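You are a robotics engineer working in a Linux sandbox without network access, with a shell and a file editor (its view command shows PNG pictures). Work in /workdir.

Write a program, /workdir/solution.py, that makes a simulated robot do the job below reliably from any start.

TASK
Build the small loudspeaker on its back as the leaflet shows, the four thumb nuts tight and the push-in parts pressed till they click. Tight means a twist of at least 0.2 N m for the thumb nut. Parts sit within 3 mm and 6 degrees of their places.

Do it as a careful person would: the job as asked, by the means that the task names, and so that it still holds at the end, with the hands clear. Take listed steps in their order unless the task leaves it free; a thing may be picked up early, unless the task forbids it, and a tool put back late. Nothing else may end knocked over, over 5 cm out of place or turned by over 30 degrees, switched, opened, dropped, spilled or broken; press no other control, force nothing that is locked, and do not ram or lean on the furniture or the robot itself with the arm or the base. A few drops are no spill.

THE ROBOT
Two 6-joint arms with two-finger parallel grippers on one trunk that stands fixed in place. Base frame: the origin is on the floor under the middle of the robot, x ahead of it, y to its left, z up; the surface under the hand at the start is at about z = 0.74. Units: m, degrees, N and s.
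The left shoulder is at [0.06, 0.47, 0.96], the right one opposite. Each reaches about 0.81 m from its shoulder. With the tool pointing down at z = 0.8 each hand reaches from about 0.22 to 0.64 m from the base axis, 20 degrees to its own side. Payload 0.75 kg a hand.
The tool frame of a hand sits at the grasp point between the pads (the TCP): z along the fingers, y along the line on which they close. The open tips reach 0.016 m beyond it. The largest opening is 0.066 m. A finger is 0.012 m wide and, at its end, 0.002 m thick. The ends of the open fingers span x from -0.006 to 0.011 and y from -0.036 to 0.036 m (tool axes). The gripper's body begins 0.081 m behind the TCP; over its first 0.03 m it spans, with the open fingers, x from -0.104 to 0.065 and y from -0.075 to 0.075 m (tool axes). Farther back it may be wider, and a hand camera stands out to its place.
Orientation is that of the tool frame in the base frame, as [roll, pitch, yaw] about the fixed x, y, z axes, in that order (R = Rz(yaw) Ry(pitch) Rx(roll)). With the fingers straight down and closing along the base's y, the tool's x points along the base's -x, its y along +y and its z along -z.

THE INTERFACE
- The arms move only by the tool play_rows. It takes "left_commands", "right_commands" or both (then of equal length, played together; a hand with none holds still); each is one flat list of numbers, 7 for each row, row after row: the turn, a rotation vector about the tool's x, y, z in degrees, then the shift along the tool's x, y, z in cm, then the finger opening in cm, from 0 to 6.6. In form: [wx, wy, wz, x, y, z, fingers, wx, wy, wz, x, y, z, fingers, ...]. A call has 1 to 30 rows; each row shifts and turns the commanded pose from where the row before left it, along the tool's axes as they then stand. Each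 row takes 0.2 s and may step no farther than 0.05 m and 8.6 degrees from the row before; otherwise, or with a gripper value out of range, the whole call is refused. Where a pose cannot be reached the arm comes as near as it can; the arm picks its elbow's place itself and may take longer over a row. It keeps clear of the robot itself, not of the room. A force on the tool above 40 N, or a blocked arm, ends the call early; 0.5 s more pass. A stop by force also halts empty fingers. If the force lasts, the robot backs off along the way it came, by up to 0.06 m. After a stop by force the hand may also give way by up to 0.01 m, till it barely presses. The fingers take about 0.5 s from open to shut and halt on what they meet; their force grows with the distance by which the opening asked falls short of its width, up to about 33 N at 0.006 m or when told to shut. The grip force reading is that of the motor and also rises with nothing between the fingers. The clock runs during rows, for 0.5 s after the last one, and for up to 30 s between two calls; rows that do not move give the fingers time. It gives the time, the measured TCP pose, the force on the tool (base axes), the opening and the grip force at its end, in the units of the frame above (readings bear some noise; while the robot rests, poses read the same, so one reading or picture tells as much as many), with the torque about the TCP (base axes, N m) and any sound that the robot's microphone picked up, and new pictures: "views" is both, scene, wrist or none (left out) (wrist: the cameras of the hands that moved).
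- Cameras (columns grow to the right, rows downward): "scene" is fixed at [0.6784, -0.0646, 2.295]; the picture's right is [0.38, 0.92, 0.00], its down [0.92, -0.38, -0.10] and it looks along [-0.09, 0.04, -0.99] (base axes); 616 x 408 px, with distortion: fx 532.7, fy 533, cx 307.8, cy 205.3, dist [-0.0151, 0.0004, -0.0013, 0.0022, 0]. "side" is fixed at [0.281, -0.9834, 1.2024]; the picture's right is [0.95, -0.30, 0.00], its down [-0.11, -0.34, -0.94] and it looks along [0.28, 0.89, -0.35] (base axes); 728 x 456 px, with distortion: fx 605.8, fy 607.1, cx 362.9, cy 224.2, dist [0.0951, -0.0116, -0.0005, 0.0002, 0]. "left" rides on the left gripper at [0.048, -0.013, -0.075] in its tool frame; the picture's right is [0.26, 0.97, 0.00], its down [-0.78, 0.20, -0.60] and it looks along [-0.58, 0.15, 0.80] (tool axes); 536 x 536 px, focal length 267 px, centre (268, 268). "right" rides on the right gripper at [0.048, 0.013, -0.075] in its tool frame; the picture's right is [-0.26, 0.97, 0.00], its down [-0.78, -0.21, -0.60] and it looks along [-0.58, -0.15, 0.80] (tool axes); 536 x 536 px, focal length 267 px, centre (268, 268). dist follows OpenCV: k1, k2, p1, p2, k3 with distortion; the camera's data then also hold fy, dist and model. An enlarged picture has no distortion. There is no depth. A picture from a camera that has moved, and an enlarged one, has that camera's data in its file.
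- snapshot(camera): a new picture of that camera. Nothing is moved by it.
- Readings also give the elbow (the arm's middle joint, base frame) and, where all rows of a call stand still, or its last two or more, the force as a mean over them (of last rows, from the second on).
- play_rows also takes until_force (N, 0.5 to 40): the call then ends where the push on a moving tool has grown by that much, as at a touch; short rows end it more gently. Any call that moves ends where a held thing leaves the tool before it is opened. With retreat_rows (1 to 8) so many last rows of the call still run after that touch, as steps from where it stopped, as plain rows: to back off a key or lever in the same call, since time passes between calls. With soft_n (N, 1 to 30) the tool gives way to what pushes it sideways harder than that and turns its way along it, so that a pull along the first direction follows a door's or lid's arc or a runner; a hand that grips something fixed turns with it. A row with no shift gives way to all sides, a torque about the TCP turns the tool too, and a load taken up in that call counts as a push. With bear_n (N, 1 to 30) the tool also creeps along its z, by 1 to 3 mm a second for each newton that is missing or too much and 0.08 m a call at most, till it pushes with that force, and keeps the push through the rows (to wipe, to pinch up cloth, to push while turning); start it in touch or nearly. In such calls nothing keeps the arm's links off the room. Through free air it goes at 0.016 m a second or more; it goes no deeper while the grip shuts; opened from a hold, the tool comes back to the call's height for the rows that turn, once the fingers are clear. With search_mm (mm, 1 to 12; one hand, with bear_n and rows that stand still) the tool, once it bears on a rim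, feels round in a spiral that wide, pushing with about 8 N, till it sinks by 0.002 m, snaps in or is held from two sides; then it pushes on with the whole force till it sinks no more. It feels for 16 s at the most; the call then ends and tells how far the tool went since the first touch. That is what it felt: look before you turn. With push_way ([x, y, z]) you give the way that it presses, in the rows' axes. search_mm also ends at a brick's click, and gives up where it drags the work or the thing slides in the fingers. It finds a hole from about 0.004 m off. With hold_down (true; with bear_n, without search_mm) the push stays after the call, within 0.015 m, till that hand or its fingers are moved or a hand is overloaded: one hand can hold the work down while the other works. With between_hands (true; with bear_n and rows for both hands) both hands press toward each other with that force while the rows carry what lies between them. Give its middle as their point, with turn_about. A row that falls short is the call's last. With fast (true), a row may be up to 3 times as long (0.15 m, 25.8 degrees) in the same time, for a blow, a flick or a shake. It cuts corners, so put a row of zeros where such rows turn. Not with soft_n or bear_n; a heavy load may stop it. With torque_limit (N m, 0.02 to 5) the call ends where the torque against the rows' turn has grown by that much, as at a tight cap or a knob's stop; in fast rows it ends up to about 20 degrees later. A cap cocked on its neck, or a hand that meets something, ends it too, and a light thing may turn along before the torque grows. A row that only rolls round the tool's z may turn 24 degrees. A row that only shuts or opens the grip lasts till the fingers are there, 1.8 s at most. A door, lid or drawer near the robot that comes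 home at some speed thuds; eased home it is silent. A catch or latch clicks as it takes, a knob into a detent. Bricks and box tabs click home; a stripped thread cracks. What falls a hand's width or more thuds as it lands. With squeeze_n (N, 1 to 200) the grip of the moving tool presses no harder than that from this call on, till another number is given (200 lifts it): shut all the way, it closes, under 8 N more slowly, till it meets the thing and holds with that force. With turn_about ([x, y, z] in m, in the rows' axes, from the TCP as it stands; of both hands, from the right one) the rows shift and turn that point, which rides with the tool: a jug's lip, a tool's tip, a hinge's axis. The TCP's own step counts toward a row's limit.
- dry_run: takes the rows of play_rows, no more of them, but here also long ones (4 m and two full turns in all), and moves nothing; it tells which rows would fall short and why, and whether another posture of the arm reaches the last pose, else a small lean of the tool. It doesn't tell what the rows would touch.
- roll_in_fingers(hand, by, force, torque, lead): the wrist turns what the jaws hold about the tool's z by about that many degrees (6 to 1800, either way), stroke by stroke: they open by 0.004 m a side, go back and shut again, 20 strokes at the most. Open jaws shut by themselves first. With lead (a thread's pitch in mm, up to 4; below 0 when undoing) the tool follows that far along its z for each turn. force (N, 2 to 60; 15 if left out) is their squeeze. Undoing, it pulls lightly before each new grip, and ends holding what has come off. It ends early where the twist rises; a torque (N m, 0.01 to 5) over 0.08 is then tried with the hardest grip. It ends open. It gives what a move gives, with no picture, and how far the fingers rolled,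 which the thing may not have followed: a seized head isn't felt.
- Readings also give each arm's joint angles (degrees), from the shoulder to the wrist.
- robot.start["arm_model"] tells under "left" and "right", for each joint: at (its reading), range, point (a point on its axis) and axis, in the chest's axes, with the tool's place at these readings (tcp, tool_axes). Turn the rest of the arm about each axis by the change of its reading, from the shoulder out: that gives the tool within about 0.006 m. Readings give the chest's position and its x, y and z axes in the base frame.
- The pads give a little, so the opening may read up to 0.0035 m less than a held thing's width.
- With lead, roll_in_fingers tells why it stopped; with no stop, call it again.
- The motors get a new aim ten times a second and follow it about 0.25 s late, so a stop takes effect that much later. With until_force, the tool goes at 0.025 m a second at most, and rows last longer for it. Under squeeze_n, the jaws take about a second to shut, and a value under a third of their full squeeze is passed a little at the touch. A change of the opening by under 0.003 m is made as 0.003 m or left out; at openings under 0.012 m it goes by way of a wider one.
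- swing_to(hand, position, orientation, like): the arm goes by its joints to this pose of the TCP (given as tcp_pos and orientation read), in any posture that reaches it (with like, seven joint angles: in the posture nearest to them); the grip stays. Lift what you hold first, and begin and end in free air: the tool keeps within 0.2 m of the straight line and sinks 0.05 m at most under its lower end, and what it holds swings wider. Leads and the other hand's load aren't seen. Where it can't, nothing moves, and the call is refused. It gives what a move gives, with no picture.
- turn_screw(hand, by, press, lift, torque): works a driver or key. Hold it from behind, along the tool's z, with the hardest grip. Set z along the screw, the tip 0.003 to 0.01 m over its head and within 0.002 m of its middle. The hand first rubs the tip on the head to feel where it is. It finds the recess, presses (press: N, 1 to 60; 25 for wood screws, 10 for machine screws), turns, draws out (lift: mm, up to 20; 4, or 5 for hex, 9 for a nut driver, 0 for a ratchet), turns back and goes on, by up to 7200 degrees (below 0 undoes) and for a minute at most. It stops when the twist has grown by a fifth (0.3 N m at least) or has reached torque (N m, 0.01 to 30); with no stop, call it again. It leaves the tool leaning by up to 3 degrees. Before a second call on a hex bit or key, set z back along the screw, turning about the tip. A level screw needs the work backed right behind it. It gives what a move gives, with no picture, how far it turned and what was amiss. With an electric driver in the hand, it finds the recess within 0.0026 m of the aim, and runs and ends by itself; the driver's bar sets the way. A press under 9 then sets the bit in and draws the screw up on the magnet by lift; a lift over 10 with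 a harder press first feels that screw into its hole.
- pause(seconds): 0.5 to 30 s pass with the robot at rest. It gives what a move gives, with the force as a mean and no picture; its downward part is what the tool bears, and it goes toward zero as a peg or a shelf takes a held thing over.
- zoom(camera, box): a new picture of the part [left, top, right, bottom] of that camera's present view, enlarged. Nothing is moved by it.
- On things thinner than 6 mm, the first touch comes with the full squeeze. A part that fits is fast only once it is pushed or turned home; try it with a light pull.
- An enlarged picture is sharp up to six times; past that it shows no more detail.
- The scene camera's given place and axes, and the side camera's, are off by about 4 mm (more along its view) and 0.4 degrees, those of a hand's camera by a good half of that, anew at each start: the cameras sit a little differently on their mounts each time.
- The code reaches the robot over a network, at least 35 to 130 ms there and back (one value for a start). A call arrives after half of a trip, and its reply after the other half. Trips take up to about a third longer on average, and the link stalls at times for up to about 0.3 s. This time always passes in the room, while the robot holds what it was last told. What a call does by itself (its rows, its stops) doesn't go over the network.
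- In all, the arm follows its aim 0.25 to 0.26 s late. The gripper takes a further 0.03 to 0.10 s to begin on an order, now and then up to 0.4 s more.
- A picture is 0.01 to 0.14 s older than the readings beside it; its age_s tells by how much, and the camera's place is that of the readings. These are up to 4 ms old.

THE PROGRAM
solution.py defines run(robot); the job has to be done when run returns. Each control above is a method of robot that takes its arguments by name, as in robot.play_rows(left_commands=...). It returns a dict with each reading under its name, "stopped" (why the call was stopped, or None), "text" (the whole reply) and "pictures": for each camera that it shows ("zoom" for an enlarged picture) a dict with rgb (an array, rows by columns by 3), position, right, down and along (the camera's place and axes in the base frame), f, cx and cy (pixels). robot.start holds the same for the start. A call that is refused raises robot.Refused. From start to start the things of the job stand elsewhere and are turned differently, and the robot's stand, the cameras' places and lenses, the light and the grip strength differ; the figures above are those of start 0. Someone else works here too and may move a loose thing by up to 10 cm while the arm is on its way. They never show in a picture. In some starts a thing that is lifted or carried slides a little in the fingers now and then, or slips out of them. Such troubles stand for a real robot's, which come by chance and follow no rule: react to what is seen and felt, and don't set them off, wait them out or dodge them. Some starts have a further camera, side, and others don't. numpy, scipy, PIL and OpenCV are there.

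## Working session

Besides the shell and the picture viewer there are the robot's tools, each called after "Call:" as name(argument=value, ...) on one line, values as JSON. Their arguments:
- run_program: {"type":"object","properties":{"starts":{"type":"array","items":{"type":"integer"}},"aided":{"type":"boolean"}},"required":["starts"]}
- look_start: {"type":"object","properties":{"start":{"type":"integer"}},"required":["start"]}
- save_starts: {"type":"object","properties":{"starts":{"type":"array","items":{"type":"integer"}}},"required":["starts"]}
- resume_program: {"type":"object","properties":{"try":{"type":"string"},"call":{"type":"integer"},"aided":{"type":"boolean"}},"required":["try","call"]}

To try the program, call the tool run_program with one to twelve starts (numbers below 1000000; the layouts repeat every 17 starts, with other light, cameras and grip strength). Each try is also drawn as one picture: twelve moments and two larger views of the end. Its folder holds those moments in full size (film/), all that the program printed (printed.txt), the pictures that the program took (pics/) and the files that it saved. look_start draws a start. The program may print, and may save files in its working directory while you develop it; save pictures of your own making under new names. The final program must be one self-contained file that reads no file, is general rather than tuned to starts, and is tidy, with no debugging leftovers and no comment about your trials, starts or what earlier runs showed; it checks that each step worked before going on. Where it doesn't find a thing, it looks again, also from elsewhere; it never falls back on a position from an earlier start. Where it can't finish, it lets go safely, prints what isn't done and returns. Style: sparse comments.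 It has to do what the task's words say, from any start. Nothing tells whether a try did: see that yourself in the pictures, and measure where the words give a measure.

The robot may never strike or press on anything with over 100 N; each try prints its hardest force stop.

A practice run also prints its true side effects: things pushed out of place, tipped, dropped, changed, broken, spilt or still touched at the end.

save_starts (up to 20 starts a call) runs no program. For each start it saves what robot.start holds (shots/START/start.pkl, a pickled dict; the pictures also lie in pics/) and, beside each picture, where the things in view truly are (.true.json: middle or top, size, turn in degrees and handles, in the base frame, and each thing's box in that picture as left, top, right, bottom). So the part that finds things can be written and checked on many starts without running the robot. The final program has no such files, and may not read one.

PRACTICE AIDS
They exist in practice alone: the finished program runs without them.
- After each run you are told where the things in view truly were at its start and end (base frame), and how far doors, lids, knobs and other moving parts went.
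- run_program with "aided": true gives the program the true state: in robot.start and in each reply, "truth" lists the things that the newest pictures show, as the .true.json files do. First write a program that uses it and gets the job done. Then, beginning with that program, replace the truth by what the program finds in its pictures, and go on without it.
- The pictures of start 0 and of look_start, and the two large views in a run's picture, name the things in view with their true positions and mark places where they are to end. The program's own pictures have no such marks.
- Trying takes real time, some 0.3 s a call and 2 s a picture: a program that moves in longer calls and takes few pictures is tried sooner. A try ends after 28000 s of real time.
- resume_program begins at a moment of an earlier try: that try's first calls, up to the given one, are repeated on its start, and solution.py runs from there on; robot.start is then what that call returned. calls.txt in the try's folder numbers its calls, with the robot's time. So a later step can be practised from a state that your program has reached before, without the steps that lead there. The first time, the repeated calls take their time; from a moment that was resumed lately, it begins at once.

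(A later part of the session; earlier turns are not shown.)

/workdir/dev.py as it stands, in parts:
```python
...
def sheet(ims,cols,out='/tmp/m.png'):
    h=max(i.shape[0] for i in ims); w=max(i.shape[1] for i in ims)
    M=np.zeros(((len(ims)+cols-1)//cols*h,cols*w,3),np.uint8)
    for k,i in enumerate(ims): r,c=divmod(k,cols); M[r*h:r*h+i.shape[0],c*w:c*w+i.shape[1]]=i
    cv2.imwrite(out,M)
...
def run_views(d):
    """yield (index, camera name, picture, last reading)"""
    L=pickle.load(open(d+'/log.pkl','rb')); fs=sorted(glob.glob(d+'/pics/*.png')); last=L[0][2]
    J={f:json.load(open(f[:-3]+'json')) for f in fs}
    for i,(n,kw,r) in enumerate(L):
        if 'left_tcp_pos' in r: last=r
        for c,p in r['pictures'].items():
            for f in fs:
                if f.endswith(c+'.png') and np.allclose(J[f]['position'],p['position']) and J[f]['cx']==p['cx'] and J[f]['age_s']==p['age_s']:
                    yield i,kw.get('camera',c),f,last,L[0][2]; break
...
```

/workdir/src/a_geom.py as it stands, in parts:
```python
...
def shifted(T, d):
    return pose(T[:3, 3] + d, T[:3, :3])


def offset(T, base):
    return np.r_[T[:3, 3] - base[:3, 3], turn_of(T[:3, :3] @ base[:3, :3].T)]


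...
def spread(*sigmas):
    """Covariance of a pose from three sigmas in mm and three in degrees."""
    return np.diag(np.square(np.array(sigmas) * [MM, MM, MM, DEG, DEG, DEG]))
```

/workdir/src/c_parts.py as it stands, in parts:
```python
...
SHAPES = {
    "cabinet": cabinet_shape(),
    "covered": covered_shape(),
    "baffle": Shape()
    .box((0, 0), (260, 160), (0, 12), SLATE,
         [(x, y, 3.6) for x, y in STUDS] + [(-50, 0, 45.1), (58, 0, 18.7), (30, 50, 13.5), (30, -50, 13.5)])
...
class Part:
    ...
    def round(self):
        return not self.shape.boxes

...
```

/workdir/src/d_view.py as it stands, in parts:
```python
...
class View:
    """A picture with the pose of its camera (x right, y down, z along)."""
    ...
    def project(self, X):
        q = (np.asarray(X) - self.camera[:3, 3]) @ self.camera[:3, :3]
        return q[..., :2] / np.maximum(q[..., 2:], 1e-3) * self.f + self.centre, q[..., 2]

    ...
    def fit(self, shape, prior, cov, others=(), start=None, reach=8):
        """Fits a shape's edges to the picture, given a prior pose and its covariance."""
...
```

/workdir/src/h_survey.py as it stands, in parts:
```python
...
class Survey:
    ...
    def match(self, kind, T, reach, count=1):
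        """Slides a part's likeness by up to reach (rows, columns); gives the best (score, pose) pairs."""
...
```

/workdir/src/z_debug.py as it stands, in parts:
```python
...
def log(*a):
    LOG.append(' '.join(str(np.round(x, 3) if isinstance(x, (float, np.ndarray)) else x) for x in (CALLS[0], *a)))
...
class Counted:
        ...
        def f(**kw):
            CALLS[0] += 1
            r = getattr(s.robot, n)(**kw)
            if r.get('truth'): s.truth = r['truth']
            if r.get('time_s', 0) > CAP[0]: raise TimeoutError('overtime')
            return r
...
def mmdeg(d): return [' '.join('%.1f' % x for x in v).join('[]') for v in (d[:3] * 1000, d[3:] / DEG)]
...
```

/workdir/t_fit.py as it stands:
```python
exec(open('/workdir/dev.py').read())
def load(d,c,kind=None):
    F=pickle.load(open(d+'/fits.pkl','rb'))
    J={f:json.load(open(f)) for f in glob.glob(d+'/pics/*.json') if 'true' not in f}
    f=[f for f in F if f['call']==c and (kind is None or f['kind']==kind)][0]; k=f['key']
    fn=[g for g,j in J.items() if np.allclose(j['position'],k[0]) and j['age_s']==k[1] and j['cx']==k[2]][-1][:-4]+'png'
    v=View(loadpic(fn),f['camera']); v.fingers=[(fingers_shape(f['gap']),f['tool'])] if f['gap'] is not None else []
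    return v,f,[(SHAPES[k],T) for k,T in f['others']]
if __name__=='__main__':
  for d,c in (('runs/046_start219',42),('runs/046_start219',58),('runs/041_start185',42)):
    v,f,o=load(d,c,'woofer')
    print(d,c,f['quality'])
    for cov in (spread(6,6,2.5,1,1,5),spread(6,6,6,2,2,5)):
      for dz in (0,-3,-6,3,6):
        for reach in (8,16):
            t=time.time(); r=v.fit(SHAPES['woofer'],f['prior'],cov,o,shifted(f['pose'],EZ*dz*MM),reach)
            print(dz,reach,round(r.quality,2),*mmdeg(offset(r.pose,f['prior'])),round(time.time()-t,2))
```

View /tmp/m.png

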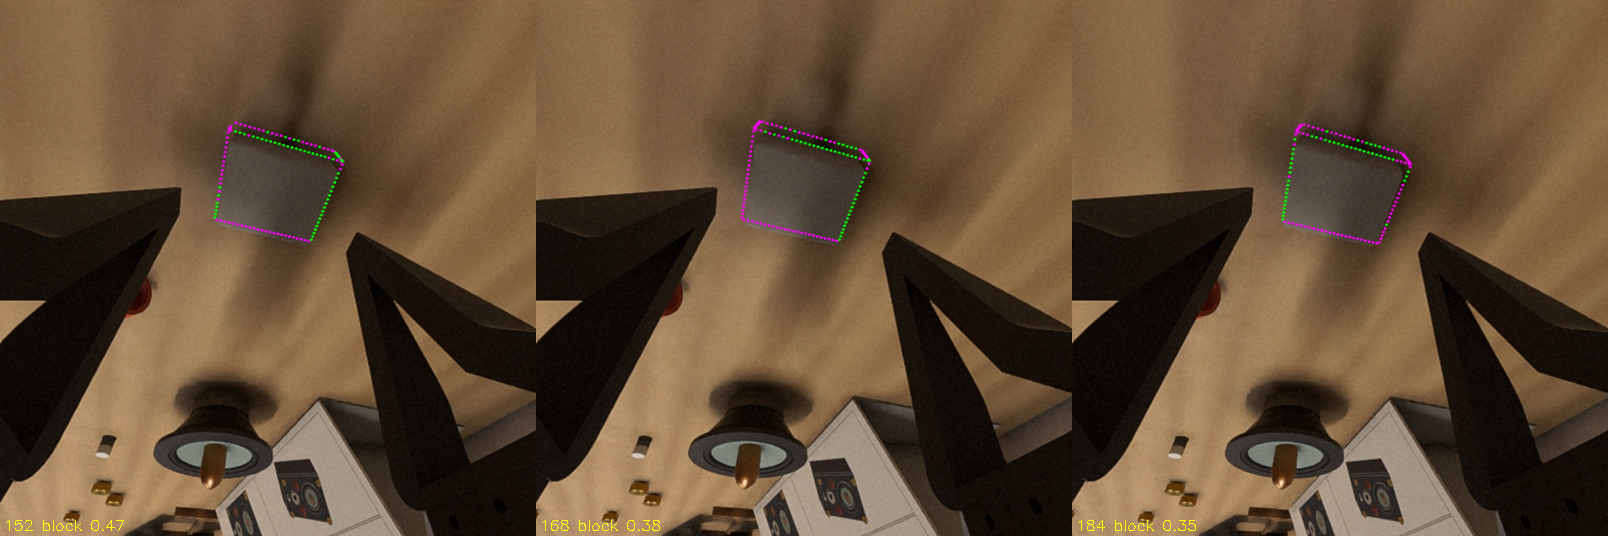

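```bash
cd /workdir && cat > t_fit3.py <<'E'
import sys,re
src=open('/workdir/t_fit.py').read().split("if __name__")[0]; exec(src)
cases=[]
for d in sorted(glob.glob('runs/04[0-6]_*')):
    if not os.path.exists(d+'/log.txt'): continue
    L=open(d+'/log.txt').read().splitlines()
    for i,l in enumerate(L):
        m=re.match(r'(\d+) fit (\d+) (\w+) q ([\d.]+) n (\d+)',l)
        if m and m[3] not in('cabinet','baffle','fingers') and float(m[4])<0.72 and ' descend ' in L[i-1] and not any('hold' in x or 'MISS' in x or 'SLID' in x for x in L[i:i+8] if x.startswith(m[1]+' ')):
            bad=any('TROUBLE' in x for x in L[i:i+5] if x.startswith(m[1]+' '))
            cases.append((d,int(m[1]),m[3],bad))
print(len(cases))
for d,c,k,bad in cases:
    try: v,f,o=load(d,c,k)
    except Exception as e: print(d,c,e); continue
    cov=spread(6,6,4,1.2,1.2,5); t=time.time()
    R=[v.fit(SHAPES[k],f['prior'],cov,o,shifted(f['pose'],s*0.004),4) for s in np.vstack([np.eye(3),-np.eye(3)])]
    r=max(R,key=lambda f:f.quality)
    print(d[5:],c,k,'BAD' if bad else '   ',round(f['quality'],2),'->',round(r.quality,2),r.count,*mmdeg(offset(r.pose,f['pose'])),round(time.time()-t,2))
E
python3 t_fit3.py | cut -c1-130
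```

```text
78
040_start156 126 block     0.69 -> 0.71 132 [0.1 -0.1 -0.3] [0.2 -0.1 0.0] 0.1
040_start156 380 tweeter BAD 0.08 -> 0.08 199 [2.7 -1.1 0.9] [0.0 0.1 0.0] 0.12
040_start156 459 vent     0.59 -> 0.29 186 [-0.8 0.9 -1.5] [-0.6 -0.1 1.3] 0.12
040_start164 129 block     0.65 -> 0.73 132 [0.2 -0.3 -0.7] [0.4 0.1 -0.1] 0.09
040_start164 275 nut BAD 0.0 -> 0.0 72 [0.0 0.0 0.0] [0.0 0.0 0.0] 0.07
040_start165 275 nut BAD 0.07 -> 0.07 73 [0.1 0.0 -0.2] [-0.0 -0.0 -0.0] 0.09
040_start165 408 tweeter     0.69 -> 0.9 187 [-0.1 -1.6 -4.0] [-0.3 -0.1 4.6] 0.11
040_start166 66 board BAD 0.25 -> 0.28 280 [-0.3 3.9 0.7] [0.2 -0.3 1.8] 0.17
040_start167 439 tweeter     0.44 -> 0.32 238 [-3.5 0.7 0.0] [-0.4 0.4 0.3] 0.12
040_start167 443 tweeter     0.71 -> 0.7 202 [0.4 2.1 1.4] [4.1 -1.3 0.4] 0.13
040_start167 448 tweeter     0.47 -> 0.41 251 [-0.5 -0.0 -3.6] [1.1 0.9 -1.0] 0.14
040_start167 587 vent     0.54 -> 0.39 154 [0.5 -3.5 -2.7] [2.2 0.6 0.4] 0.13
040_start168 88 board BAD 0.01 -> 0.01 277 [-0.1 -0.0 0.3] [0.0 -0.0 -0.0] 0.19
040_start168 612 vent     0.7 -> 0.7 126 [-0.0 -0.3 -0.4] [-0.2 -0.0 -0.1] 0.1
040_start169 205 block     0.7 -> 0.73 147 [1.2 -0.2 -0.3] [0.5 1.5 0.2] 0.11
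040_start169 535 vent     0.69 -> 0.38 160 [3.9 1.9 -1.9] [0.0 0.7 1.0] 0.13
040_start170 42 tweeter     0.67 -> 0.68 192 [0.0 -0.5 -0.6] [-0.4 0.1 -0.0] 0.12
040_start173 110 block     0.7 -> 0.72 126 [0.1 -0.1 -0.4] [-0.1 -0.0 -0.0] 0.11
040_start173 444 vent     0.66 -> 0.38 184 [-1.2 1.2 -1.7] [-0.3 -0.1 1.4] 0.14
041_start177 147 block     0.62 -> 0.73 130 [0.1 0.1 -0.4] [0.7 0.7 0.1] 0.09
041_start177 599 knob BAD 0.0 -> 0.01 72 [1.7 -0.6 0.5] [0.0 0.0 0.0] 0.07
041_start179 42 block BAD 0.19 -> 0.2 128 [-1.5 3.1 0.5] [-0.1 0.1 0.0] 0.15
041_start180 464 vent     0.69 -> 0.73 129 [0.4 -0.3 -1.3] [0.0 0.3 -0.3] 0.12
041_start181 119 block     0.67 -> 0.65 146 [0.7 -0.2 -0.6] [0.5 1.0 0.0] 0.11
041_start181 220 nut BAD 0.0 -> 0.0 74 [0.0 0.0 0.0] [0.0 0.0 0.0] 0.09
041_start182 81 block BAD 0.12 -> 0.13 128 [0.2 15.7 0.2] [-0.0 -0.1 1.0] 0.11
041_start185 80 board BAD 0.09 -> 0.14 286 [-3.3 -1.6 0.3] [-0.0 0.1 3.2] 0.19
041_start185 250 nut     0.7 -> 0.85 100 [0.6 -0.8 0.6] [-1.0 -0.8 -0.1] 0.11
041_start190 143 block     0.67 -> 0.69 130 [0.0 -0.1 -0.3] [0.2 0.1 -0.1] 0.1
042_start187 42 tweeter     0.64 -> 0.73 199 [1.7 0.4 1.1] [-0.0 0.1 0.2] 0.14
042_start188 42 woofer BAD 0.04 -> 0.04 389 [2.3 -0.2 1.7] [-0.1 0.1 -0.0] 0.2
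042_start188 578 vent BAD 0.37 -> 0.81 126 [1.4 -4.0 -1.3] [0.2 -0.2 -0.0] 0.12
042_start188 631 vent     0.7 -> 0.71 129 [0.0 -0.2 -0.1] [-0.2 0.0 -0.0] 0.11
042_start191 179 block BAD 0.0 -> 0.0 133 [0.0 0.0 0.0] [0.0 0.0 0.0] 0.11
042_start192 415 tweeter     0.59 -> 0.84 203 [-1.0 -0.6 2.8] [-0.1 0.0 -0.1] 0.12
042_start194 42 vent BAD 0.22 -> 0.23 127 [-2.5 1.8 3.5] [0.0 -0.2 0.3] 0.11
042_start194 172 block     0.7 -> 0.76 133 [0.0 0.1 -0.4] [0.6 0.5 0.0] 0.1
042_start201 510 vent     0.57 -> 0.4 147 [-0.4 1.7 -0.6] [-0.8 -0.2 0.6] 0.11
042_start201 526 vent     0.63 -> 0.72 123 [-0.1 -1.6 -3.3] [0.1 0.2 -1.9] 0.11
042_start202 40 woofer BAD 0.04 -> 0.04 409 [-1.3 -1.6 0.3] [0.0 0.1 0.0] 0.2
043_start203 198 block     0.71 -> 0.78 153 [-1.0 0.2 0.0] [-0.2 -0.9 -0.2] 0.12
043_start203 478 tweeter     0.65 -> 0.8 198 [1.0 1.6 3.6] [-0.0 0.2 3.1] 0.13
043_start203 540 vent     0.7 -> 0.38 173 [3.9 2.1 -1.9] [0.0 0.4 0.9] 0.13
043_start204 42 tweeter     0.7 -> 0.69 200 [-0.1 -0.0 0.2] [-0.3 0.2 0.0] 0.14
043_start204 492 woofer BAD 0.1 -> 0.11 414 [-0.1 0.3 -1.6] [0.4 -0.1 -0.0] 0.2
043_start206 169 block BAD 0.23 -> 0.24 124 [-1.6 1.5 4.3] [0.1 0.1 0.1] 0.11
043_start208 159 block BAD 0.11 -> 0.11 123 [0.1 -0.1 -0.2] [0.0 -0.1 -0.1] 0.11
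043_start209 53 nut BAD 0.0 -> 0.0 70 [0.0 0.0 0.0] [-0.0 0.0 -0.0] 0.09
043_start211 146 block     0.65 -> 0.68 129 [0.1 0.0 -0.3] [0.3 0.2 0.0] 0.11
043_start211 259 nut BAD 0.0 -> 0.0 70 [0.0 0.0 0.0] [0.0 0.0 0.0] 0.09
043_start213 282 nut BAD 0.0 -> 0.0 71 [0.0 0.0 0.0] [0.0 0.0 0.0] 0.09
045_start211 143 block     0.67 -> 0.78 128 [0.0 0.1 -0.4] [0.7 0.8 0.0] 0.1
045_start212 59 nut BAD 0.01 -> 0.03 72 [-0.1 -1.0 0.2] [0.0 -0.0 -0.0] 0.09
045_start213 93 block BAD 0.0 -> 0.0 131 [0.0 0.0 0.0] [0.0 0.0 0.0] 0.11
046_start215 50 board BAD 0.0 -> 0.0 396 [0.0 0.0 0.0] [0.0 0.0 0.0] 0.21
046_start215 143 block     0.64 -> 0.72 127 [0.4 -0.3 -0.8] [0.5 -0.0 0.0] 0.11
046_start217 152 block BAD 0.47 -> 0.71 129 [0.9 -4.0 -2.1] [0.3 0.2 -0.7] 0.11
046_start217 168 block BAD 0.38 -> 0.68 130 [1.1 -4.2 -2.6] [0.4 0.2 -0.1] 0.11
046_start217 184 block BAD 0.35 -> 0.71 130 [-0.1 -4.4 -3.3] [0.5 0.1 0.3] 0.11
046_start217 200 block     0.51 -> 0.67 130 [0.5 -3.8 -1.0] [0.4 -0.0 0.0] 0.1
046_start217 492 tweeter     0.52 -> 0.36 233 [6.8 1.4 -2.8] [1.1 -2.9 0.8] 0.18
046_start217 577 vent     0.71 -> 0.74 125 [0.1 0.1 -0.9] [-0.1 0.2 0.0] 0.12
046_start218 501 vent     0.5 -> 0.38 156 [-0.0 2.2 0.8] [-1.1 -0.2 -0.7] 0.13
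046_start219 42 woofer BAD 0.38 -> 0.94 412 [0.7 0.6 1.7] [0.2 -0.4 2.4] 0.21
046_start219 58 woofer BAD 0.34 -> 0.94 409 [0.8 0.7 2.0] [0.2 -0.4 2.7] 0.21
046_start219 130 block BAD 0.32 -> 0.32 125 [-0.1 -0.4 -1.2] [-0.1 0.2 -0.5] 0.11
046_start219 149 block BAD 0.44 -> 0.4 145 [3.9 -0.8 1.6] [-3.6 2.7 0.3] 0.19
046_start219 168 block BAD 0.39 -> 0.37 134 [2.3 -2.1 2.3] [-5.2 -3.6 5.5] 0.18
046_start220 57 tweeter     0.65 -> 0.69 209 [0.4 0.4 2.1] [0.0 0.1 0.3] 0.14
046_start220 121 board BAD 0.04 -> 0.05 395 [-4.1 0.3 1.8] [-0.0 -0.1 -2.4] 0.23
046_start220 226 block     0.64 -> 0.67 152 [1.7 -0.4 0.1] [-0.2 -0.1 0.1] 0.12
046_start220 546 vent     0.7 -> 0.31 182 [3.4 1.5 -1.2] [0.0 0.2 0.9] 0.14
046_start221 36 tweeter     0.71 -> 0.72 193 [-0.0 0.3 -0.3] [0.5 0.1 0.0] 0.13
046_start221 570 vent     0.6 -> 0.61 186 [0.2 0.2 -0.5] [0.1 -0.5 -0.2] 0.13
046_start224 110 block BAD 0.0 -> 0.0 133 [0.0 0.0 0.0] [-0.0 -0.0 -0.0] 0.12
046_start224 125 block     0.7 -> 0.73 133 [0.0 0.0 -0.2] [0.3 0.1 0.0] 0.12
046_start225 36 board BAD 0.0 -> 0.0 292 [-0.0 -0.0 0.1] [0.0 -0.0 -0.0] 0.21
046_start226 411 tweeter     0.59 -> 0.95 202 [-0.1 0.9 3.1] [-0.3 0.0 0.7] 0.13
```

```bash
cd /workdir && python3 - <<'E'
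import json,glob,cv2,numpy as np
d='runs/046_start222'
for f in sorted(glob.glob(d+'/pics/*.true.json'))[-60:]:
    for t in json.load(open(f))['things']:
        if t['name']=='tweeter' and t['tilt']>5: print(f[-22:],t); break
    else: continue
    break
im=cv2.imread(d+'/survey_469.png')
# x=0.95 at row 0, y=0.72 at col 0
r,c=int((0.95-0.497)*1000),int((0.72-0.16)*1000)
crop=cv2.resize(im[r-90:r+90,c-90:c+90],None,fx=4,fy=4,interpolation=cv2.INTER_CUBIC)
import pickle
cv2.imwrite('/tmp/m.png',crop)
E
sed -n 1,94p src/c_parts.py | grep -n -i -A8 "tweeter"
```

```text
54:    "tweeter": Shape().lathe((0, 0), (18.2, 0, MIRROR), (18.2, 30, ALLOY), (24.7, 30, ALLOY), (24.7, 30.5, ALLOY),
55-                             (22.5, 32, ALLOY), (10.75, 27.3, BLACK), (0, 29, None)).stress(10.75),
56-    "vent": Shape().lathe((0, 0), (10, 0, RED), (11.9, 0, RED), (13.1, 1.8, RED), (13.1, 42.3, RED), (17, 42.3, RED),
57-                          (17, 51.4, RED), (13.9, 51.4, (90, 20, 12)), (10, 0, None)),
58-    "knob": Shape().lathe((0, 0), (8.6, 0, (95, 78, 60)), (7.9, 10.9, WHITE), (7.6, 19, WHITE), (0, 19, None)),
59-}
60-
61-
62-def fingers_shape(gap, whole=True):
--
74:GLOSSY = ("block", "nut", "tweeter", "knob")
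75-CLOUDS = {kind: np.vstack([shape.outline(EZ, lambda _: 0.015)[0], np.reshape(shape.lines, (-1, 3))])
76-          for kind, shape in SHAPES.items()}
77-BODY = np.array([p for xs, ys, zs in [((-25, 0, 30), range(-75, 76, 15), (-81,)),
78-                                      ((45, 65), (-25, -8, 8, 25), (-66, -85, -105)),
79-                                      ((-45, -65, -88, -110), (-24, 0, 24), (-100, -125))]
80-                 for p in itertools.product(xs, ys, zs)]) * MM
81-FINGER_CLOUD = fingers_shape(0).outline(EZ, lambda _: 0.009)[0]
82-
```

View /tmp/m.png

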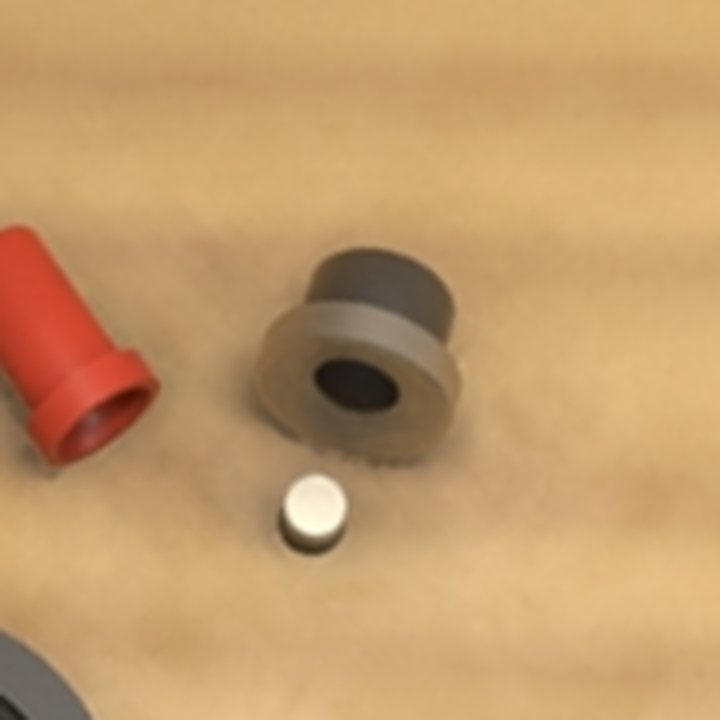

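```bash
cd /workdir && ls runs/046_start222/ | head -50 | tr '\n' ' '; ls runs/046_start222/pics | wc -l; python3 - <<'E'
import json,glob
for d in sorted(glob.glob('runs/04[0-6]_*')):
    last=None
    for f in sorted(glob.glob(d+'/pics/*.true.json')):
        for t in json.load(open(f))['things']:
            if t['name']=='tweeter' and t['tilt']>40:
                key=(t['tilt'],tuple(t['centre']))
                if key!=last and t['centre'][2]<0.775: print(f[5:],t['centre'],t['tilt'],t['yaw'],t['size'],t.get('box'))
                last=key
E
cat src/b_shape.py
```

```text
calls.txt ck_125.pkl ck_173.pkl ck_215.pkl ck_251.pkl ck_291.pkl ck_349.pkl ck_36.pkl ck_388.pkl ck_449.pkl ck_703.pkl ck_84.pkl film film.png fits.pkl log.txt pics printed.txt solution.py survey_10.png survey_36.png survey_469.png survey_518.png survey_567.png survey_616.png survey_665.png 478

# ---------------------------------------------------------------- shapes

class Shape:
    """Boxes (with holes along z), wedges and bodies turned about z, given in mm."""

    def __init__(self):
        self.boxes, self.holes, self.cones, self.wedges, self.lines, self.rings = [], [], [], [], [], []

    def box(self, centre, size, z, colour, holes=()):
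        lo = np.r_[np.subtract(centre, np.divide(size, 2)), z[0]] * MM
        hi = np.r_[np.add(centre, np.divide(size, 2)), z[1]] * MM
        self.boxes.append(np.r_[lo, hi, colour])
        for a, b in itertools.combinations(itertools.product((0, 1), repeat=3), 2):
            if np.abs(np.subtract(a, b)).sum() == 1:
                self.lines.append(np.r_[np.where(a, hi, lo), np.where(b, hi, lo)])
        for x, y, r in holes:
            self.holes.append((len(self.boxes) - 1, x * MM, y * MM, r * MM))
            self.rings += [np.array([x, y, h, r]) * MM for h in z]
        return self

    def lathe(self, centre, *profile):
        """profile: (radius, height, colour of the stretch that follows), from the foot up and inward."""
        for (r0, z0, colour), (r1, z1, _) in zip(profile, profile[1:]):
            z1 = z1 + 0.02 * (z0 == z1)
            self.cones.append(np.r_[np.array([*centre, r0, z0, r1, z1]) * MM, colour])
        self.rings += [np.array([*centre, z, r]) * MM for r, z in dict.fromkeys(p[:2] for p in profile) if r > 0]
        return self

    def stress(self, radius):
        """Makes the ring of this radius count threefold in a fit."""
        self.rings += 2 * [ring for ring in self.rings if np.isclose(ring[3], radius * MM)]
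        return self

    def wedge(self, *sections):
        """A black convex body through rectangles (z, x range, y range); the first stretch has edges."""
        corners = np.array([[(x, y, z) for x in xs for y in ys] for z, xs, ys in sections]) * MM
        self.wedges.append(np.unique(ConvexHull(corners.reshape(-1, 3)).equations.round(7), axis=0))
        tip, back = corners[:2]
        self.lines += [np.r_[a, b] for a, b in zip([*tip, *tip], [*back, *tip[[1, 3, 0, 2]]])]
        return self

    def distance(self, X):
        """Distance from points to the shape, with its holes filled and its cones widened to cylinders."""
        gaps = [np.abs(X - (b[:3] + b[3:6]) / 2) - (b[3:6] - b[:3]) / 2 for b in self.boxes]
        gaps += [np.c_[np.hypot(*(X[:, :2] - c[:2]).T) - max(c[2], c[4]),
                       np.abs(X[:, 2] - (c[3] + c[5]) / 2) - abs(c[5] - c[3]) / 2] for c in self.cones]
        return min((np.linalg.norm(np.maximum(g, 0), axis=1) + np.minimum(g.max(1), 0)).min() for g in gaps)

    def cast(self, eye, rays):
        """Depth, colour and normal of the first surface along each ray."""
        n = np.arange(len(rays))
        depth, colour, normal = np.full(len(n), np.inf), np.zeros((len(n), 3)), np.zeros((len(n), 3))
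        rays = np.where(np.abs(rays) < 1e-9, 1e-9, rays)
        if self.boxes:
            B = np.array(self.boxes)
            a, b = (B[:, :3] - eye) / rays[:, None], (B[:, 3:6] - eye) / rays[:, None]
            near = np.minimum(a, b)
            enter, leave, face = near.max(2), np.maximum(a, b).min(2), near.argmax(2)
            for k, x, y, r in self.holes:
                o, d = eye[:2] - (x, y), rays[:, :2]
                qa, qb = (d * d).sum(1), d @ o
                root = np.sqrt(np.maximum(qb * qb - qa * (o @ o - r * r), 0))
                inside = ((-qb - root) / qa < enter[:, k]) & (enter[:, k] < (-qb + root) / qa)
                enter[inside, k], face[inside, k] = ((-qb + root) / qa)[inside], 0
            enter[(enter > leave) | (enter < 0)] = np.inf
            k = enter.argmin(1)
            depth, colour, normal = enter[n, k], B[k, 6:], -np.eye(3)[face[n, k]] * np.sign(rays)
        if self.cones:
            C = np.array(self.cones)
            slope = (C[:, 4] - C[:, 2]) / (C[:, 5] - C[:, 3])
            o, r, dr = eye[:2] - C[:, :2], C[:, 2] + slope * (eye[2] - C[:, 3]), rays[:, 2:] * slope
            qa, qb = (rays[:, :2] ** 2).sum(1)[:, None] - dr * dr, rays[:, :2] @ o.T - r * dr
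            disc = qb * qb - qa * ((o * o).sum(1) - r * r)
            t = (np.array([-1, 1])[:, None, None] * np.sqrt(np.abs(disc)) - qb) / qa
            along = (eye[2] + t * rays[:, 2:] - C[:, 3]) / (C[:, 5] - C[:, 3])
            t = np.where((disc > 0) & (along >= 0) & (along <= 1) & (t > 0), t, np.inf).min(0)
            k = t.argmin(1)
            hit = t[n, k] < depth
            k, t = k[hit], t[n, k][hit]
            out = unit(np.c_[unit(o[k] + t[:, None] * rays[hit, :2]), -slope[k]])
            depth[hit], colour[hit] = t, C[k, 6:]
            normal[hit] = -out * np.sign((out * rays[hit]).sum(1))[:, None]
        for planes in self.wedges:
            speed = rays @ planes[:, :3].T + 1e-12
            t = -(planes[:, :3] @ eye + planes[:, 3]) / speed
            enter, leave = np.where(speed < 0, t, -np.inf).max(1), np.where(speed < 0, np.inf, t).min(1)
            hit = (enter < leave) & (enter > 0) & (enter < depth)
            depth[hit], colour[hit], normal[hit] = enter[hit], BLACK, 0
        return depth, colour, normal

    def outline(self, eye, pitch):
        """Points and tangents on all edges and silhouettes; pitch(points) gives their spacing."""
        lines = list(self.lines)
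        for x, y, r0, z0, r1, z1, *_ in self.cones:
            to = eye[:2] - (x, y)
            cos = (r0 + (r1 - r0) / (z1 - z0) * (eye[2] - z0)) / (norm(to) + 1e-9)
            for side in (-1, 1) if abs(cos) < 1 else ():
                d = level(bearing(to) + side * np.arccos(cos))
                lines.append(np.r_[(x, y, z0) + r0 * d, (x, y, z1) + r1 * d])
        points, tangents = [], []
        for line in lines:
            a, b = line[:3], line[3:]
            n = int(norm(b - a) / pitch((a + b) / 2))
            points.append(a + (np.arange(n)[:, None] + 0.5) / max(n, 1) * (b - a))
            tangents.append(np.tile(unit(b - a), (n, 1)))
        for ring in self.rings:
            a = np.linspace(0, 2 * np.pi, max(8, int(2 * np.pi * ring[3] / pitch(ring[:3]))), endpoint=False)
            points.append(ring[:3] + ring[3] * np.c_[np.cos(a), np.sin(a), 0 * a])
            tangents.append(np.c_[-np.sin(a), np.cos(a), 0 * a])
        return np.vstack(points), np.vstack(tangents)
```

```bash
cd /workdir && cat > t_tw.py <<'E'
exec(open('/workdir/dev.py').read())
d='runs/046_start222'
fs=sorted(glob.glob(d+'/pics/*.png'))
print([os.path.basename(f) for f in fs[-12:]])
ims=[]
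for f in fs:
    if 'zoom' in f or 'scene' in f or 'side' in f: continue
    p=json.load(open(f[:-3]+'json')); 
    n=int(os.path.basename(f)[:3])
    v=View(dict(p,rgb=np.zeros((536,536,3))))
    uv,z=v.project(np.array([0.497,0.16,0.762]))
    if 0.05<z<0.3 and 40<uv[0]<496 and 40<uv[1]<330:
        im=cv2.imread(f); w=int(0.05*267/z); 
        s=150/w; im=cv2.warpAffine(im,np.array([[s,0,150-s*uv[0]],[0,s,150-s*uv[1]]]),(300,300),flags=cv2.INTER_CUBIC)
        cv2.putText(im,os.path.basename(f)[:-4]+' %.2f'%z,(3,15),0,.5,(0,255,255)); ims.append(im)
print(len(ims)); sheet(ims[:15],5)
E
python3 t_tw.py
```

```text
['734_right.png', '736_right.png', '738_right.png', '740_right.png', '743_left.png', '745_left.png', '747_left.png', '749_left.png', '752_right.png', '754_right.png', '756_right.png', '758_right.png']
26
```

View /tmp/m.png

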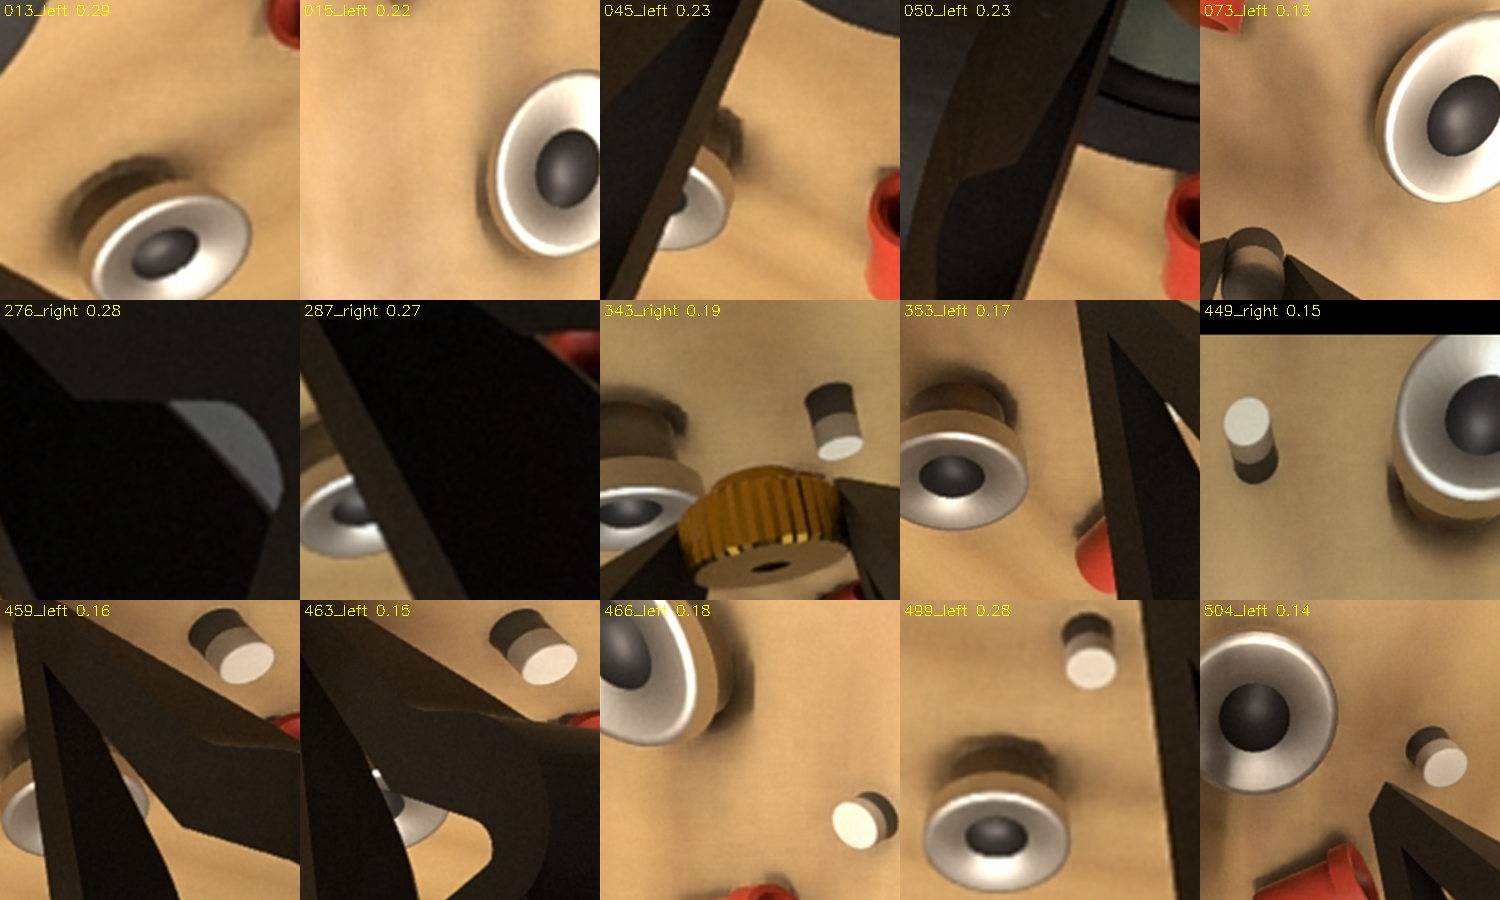

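```bash
cd /workdir && sed -n 1,30p src/c_parts.py | cut -c1-130; python3 - <<'E'
import cv2,numpy as np
im=cv2.imread('/workdir/runs/046_start222/survey_469.png')[:,:,::-1]
r,c=int((0.95-0.497)*1000)-90,int((0.72-0.16)*1000)-90
for n,(x,y) in dict(body=(380,280),wall=(380,325),face=(410,410),face2=(300,370),dome=(355,385),table=(560,300)).items(): print(n,im[r+y//4,c+x//4])
E
grep -n "\.shape\b" src/[a-j]*.py | grep -v "rgb.shape\|grid.shape\|colour.shape" | cut -c1-150 | head -40
```

```text
WOOD, PLY, WALNUT, SLATE = (185, 140, 85), (175, 132, 80), (85, 58, 48), (72, 70, 75)
STEEL, BRASS, SHADED, COPPER, RED = (215, 210, 200), (205, 145, 25), (90, 62, 20), (150, 70, 25), (185, 52, 38)
GREEN, YELLOW, WHITE, FOAM = (55, 110, 62), (220, 170, 45), (225, 208, 185), (165, 150, 132)
BLACK, DARK, CONE, ALLOY, MIRROR = (55, 51, 49), (22, 20, 17), (138, 143, 124), (190, 182, 170), (170, 135, 88)
CORNERS = list(itertools.product((-1, 1), repeat=2))
STUDS = [(114 * i, 64 * j) for i, j in CORNERS]
RIM, FACE = 72, 84


def cabinet_shape():
    s = Shape().box((0, 0), (237, 137), (0, 10.3), PLY)
    for k in (-1, 1):
        s.box((0, 74.2 * k), (260, 11.6), (0, RIM), WALNUT).box((124.2 * k, 0), (11.6, 136.8), (0, RIM), WALNUT)
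        s.box((28.5 * k - 50, 0), (3.5, 98.5), (10.3, 15.8), PLY)
    for k in (-1, 0, 1):
        s.box((-50, 47.5 * k), (53.5, 3.5), (10.3, 15.8), PLY)
    for i, j in CORNERS:
        s.box((111.4 * i, 61.4 * j), (14, 14), (10.3, 71.6), PLY)
        s.lathe((114 * i, 64 * j), (2.4, 71.6, STEEL), (2.4, 90, STEEL), (0, 91, None))
        s.lathe((72 + 28 * i, 19.3 * j), (4.5, 10.3, WHITE), (4.5, 17, WHITE), (0, 17, None))
        if j < 0:
            s.lathe((72 + 28 * i, -19.3), (2.2, 17, WHITE), (2.2, 24.4, WHITE), (0, 24.4, None))
    return s


def covered_shape():
    """The cabinet as it looks under the baffle: of one colour with the baffle's sides, and dark within."""
    s = Shape().box((0, 0), (260, 160), (0, RIM - 0.1), SLATE).box((0, 0), (236, 136), (RIM - 1, RIM), DARK)
    for stud in STUDS:
body [87 78 66]
wall [150 137 117]
face [121  96  65]
face2 [109  88  60]
dome [36 32 26]
table [209 171 116]
src/c_parts.py:155:        self.kind, self.pose, self.shape, self.cloud = kind, T, SHAPES[kind], CLOUDS[kind]
src/c_parts.py:176:        return not self.shape.boxes
src/d_view.py:50:        depth, colour, owner = (a.reshape(4, len(P), *a.shape[1:])
src/g_plan.py:73:        return [(p.shape, p.pose) for p, uv in seen if ((uv.min(0) < box.max(0)) & (uv.max(0) > box.min(0))).all()]
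src/g_plan.py:80:                room.append(part.shape.distance(apply(inv(part.pose), near)))
src/g_plan.py:176:        at = at[((at >= 0) & (at < free.shape[::-1])).all(1)]
src/g_plan.py:186:            at = np.clip(cells(p), 0, np.array(free.shape[::-1]) - 1)
src/h_survey.py:22:        at = np.float32(tile.project(ground)[0]).reshape(*weight.shape, 2)
src/h_survey.py:76:        middle = small[small.shape[0] // 4:, small.shape[1] // 8:-small.shape[1] // 8]
src/h_survey.py:120:        body, ring = np.zeros((2, *self.explained.shape), np.uint8)
src/h_survey.py:178:        others = [(p.shape, p.pose) for p in parts if p.kind == "cabinet"]
src/h_survey.py:179:        fit = max((self.view.fit(lost.shape, T, spread(8, 8, 10, 7, 7, 5), others, reach=16)
src/h_survey.py:186:        view, bodies, seen = self.view, [(p.shape, p.pose) for p in parts], cv2.blur(self.tones, (2, 2))[::2, ::2]
src/h_survey.py:187:        grid, size = np.indices(seen.shape[1::-1]).T * 2, CLOUDS[kind][:, 0].max() / MM
src/h_survey.py:190:        gain, height = np.zeros(near.shape, np.float32), np.full(near.shape, TABLE)
src/j_job.py:126:        fit = max((view.find(part.shape, shifted(part.pose, EZ * height), spread(4, 4, 3, 5, 5, 5), others)
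src/j_job.py:143:        T = self.calibration.see_work(view, self.anchor.shape, self.bench.others(view, self.anchor), doubts, least)
src/j_job.py:159:        fit = view.find(part.shape, part.pose, doubt, others)
src/j_job.py:163:                again = view.fit(part.shape, part.pose, doubt, others, start, 16)
src/j_job.py:182:        fit = view.find(part.shape, expected, A @ spread(1.2, 0.5, 1, 1, 1.5, 1) @ A.T, others, 0.5)
src/j_job.py:186:                slid = view.find(part.shape, guess, A @ spread(4, 0.8, 4, 3, 8, 3) @ A.T, others)
src/j_job.py:384:        in_sight = len(view.edges(self.anchor.shape, self.anchor.pose, self.bench.others(view, self.anchor))[0])
src/j_job.py:554:            self.cabinet.shape = SHAPES["covered"]
src/j_job.py:559:            fit = view.fit(part.shape, T, spread(1.3, 1.3, 0.5, 0.7, 0.7, 2), others)
src/j_job.py:562:                fit = view.fit(part.shape, T, spread(2, 2, 2, 6, 6, 2), others)
src/j_job.py:563:            log_fit(view, part.shape, T, fit, others)  #D
src/j_job.py:565:            fit = view.find(part.shape, T, spread(1, 1, 2, 2, 2, 2), others)
src/j_job.py:567:                fit = max(fit, view.find(part.shape, T, spread(4, 4, 5, 6, 6, 6), others), key=lambda f: f.quality)
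```

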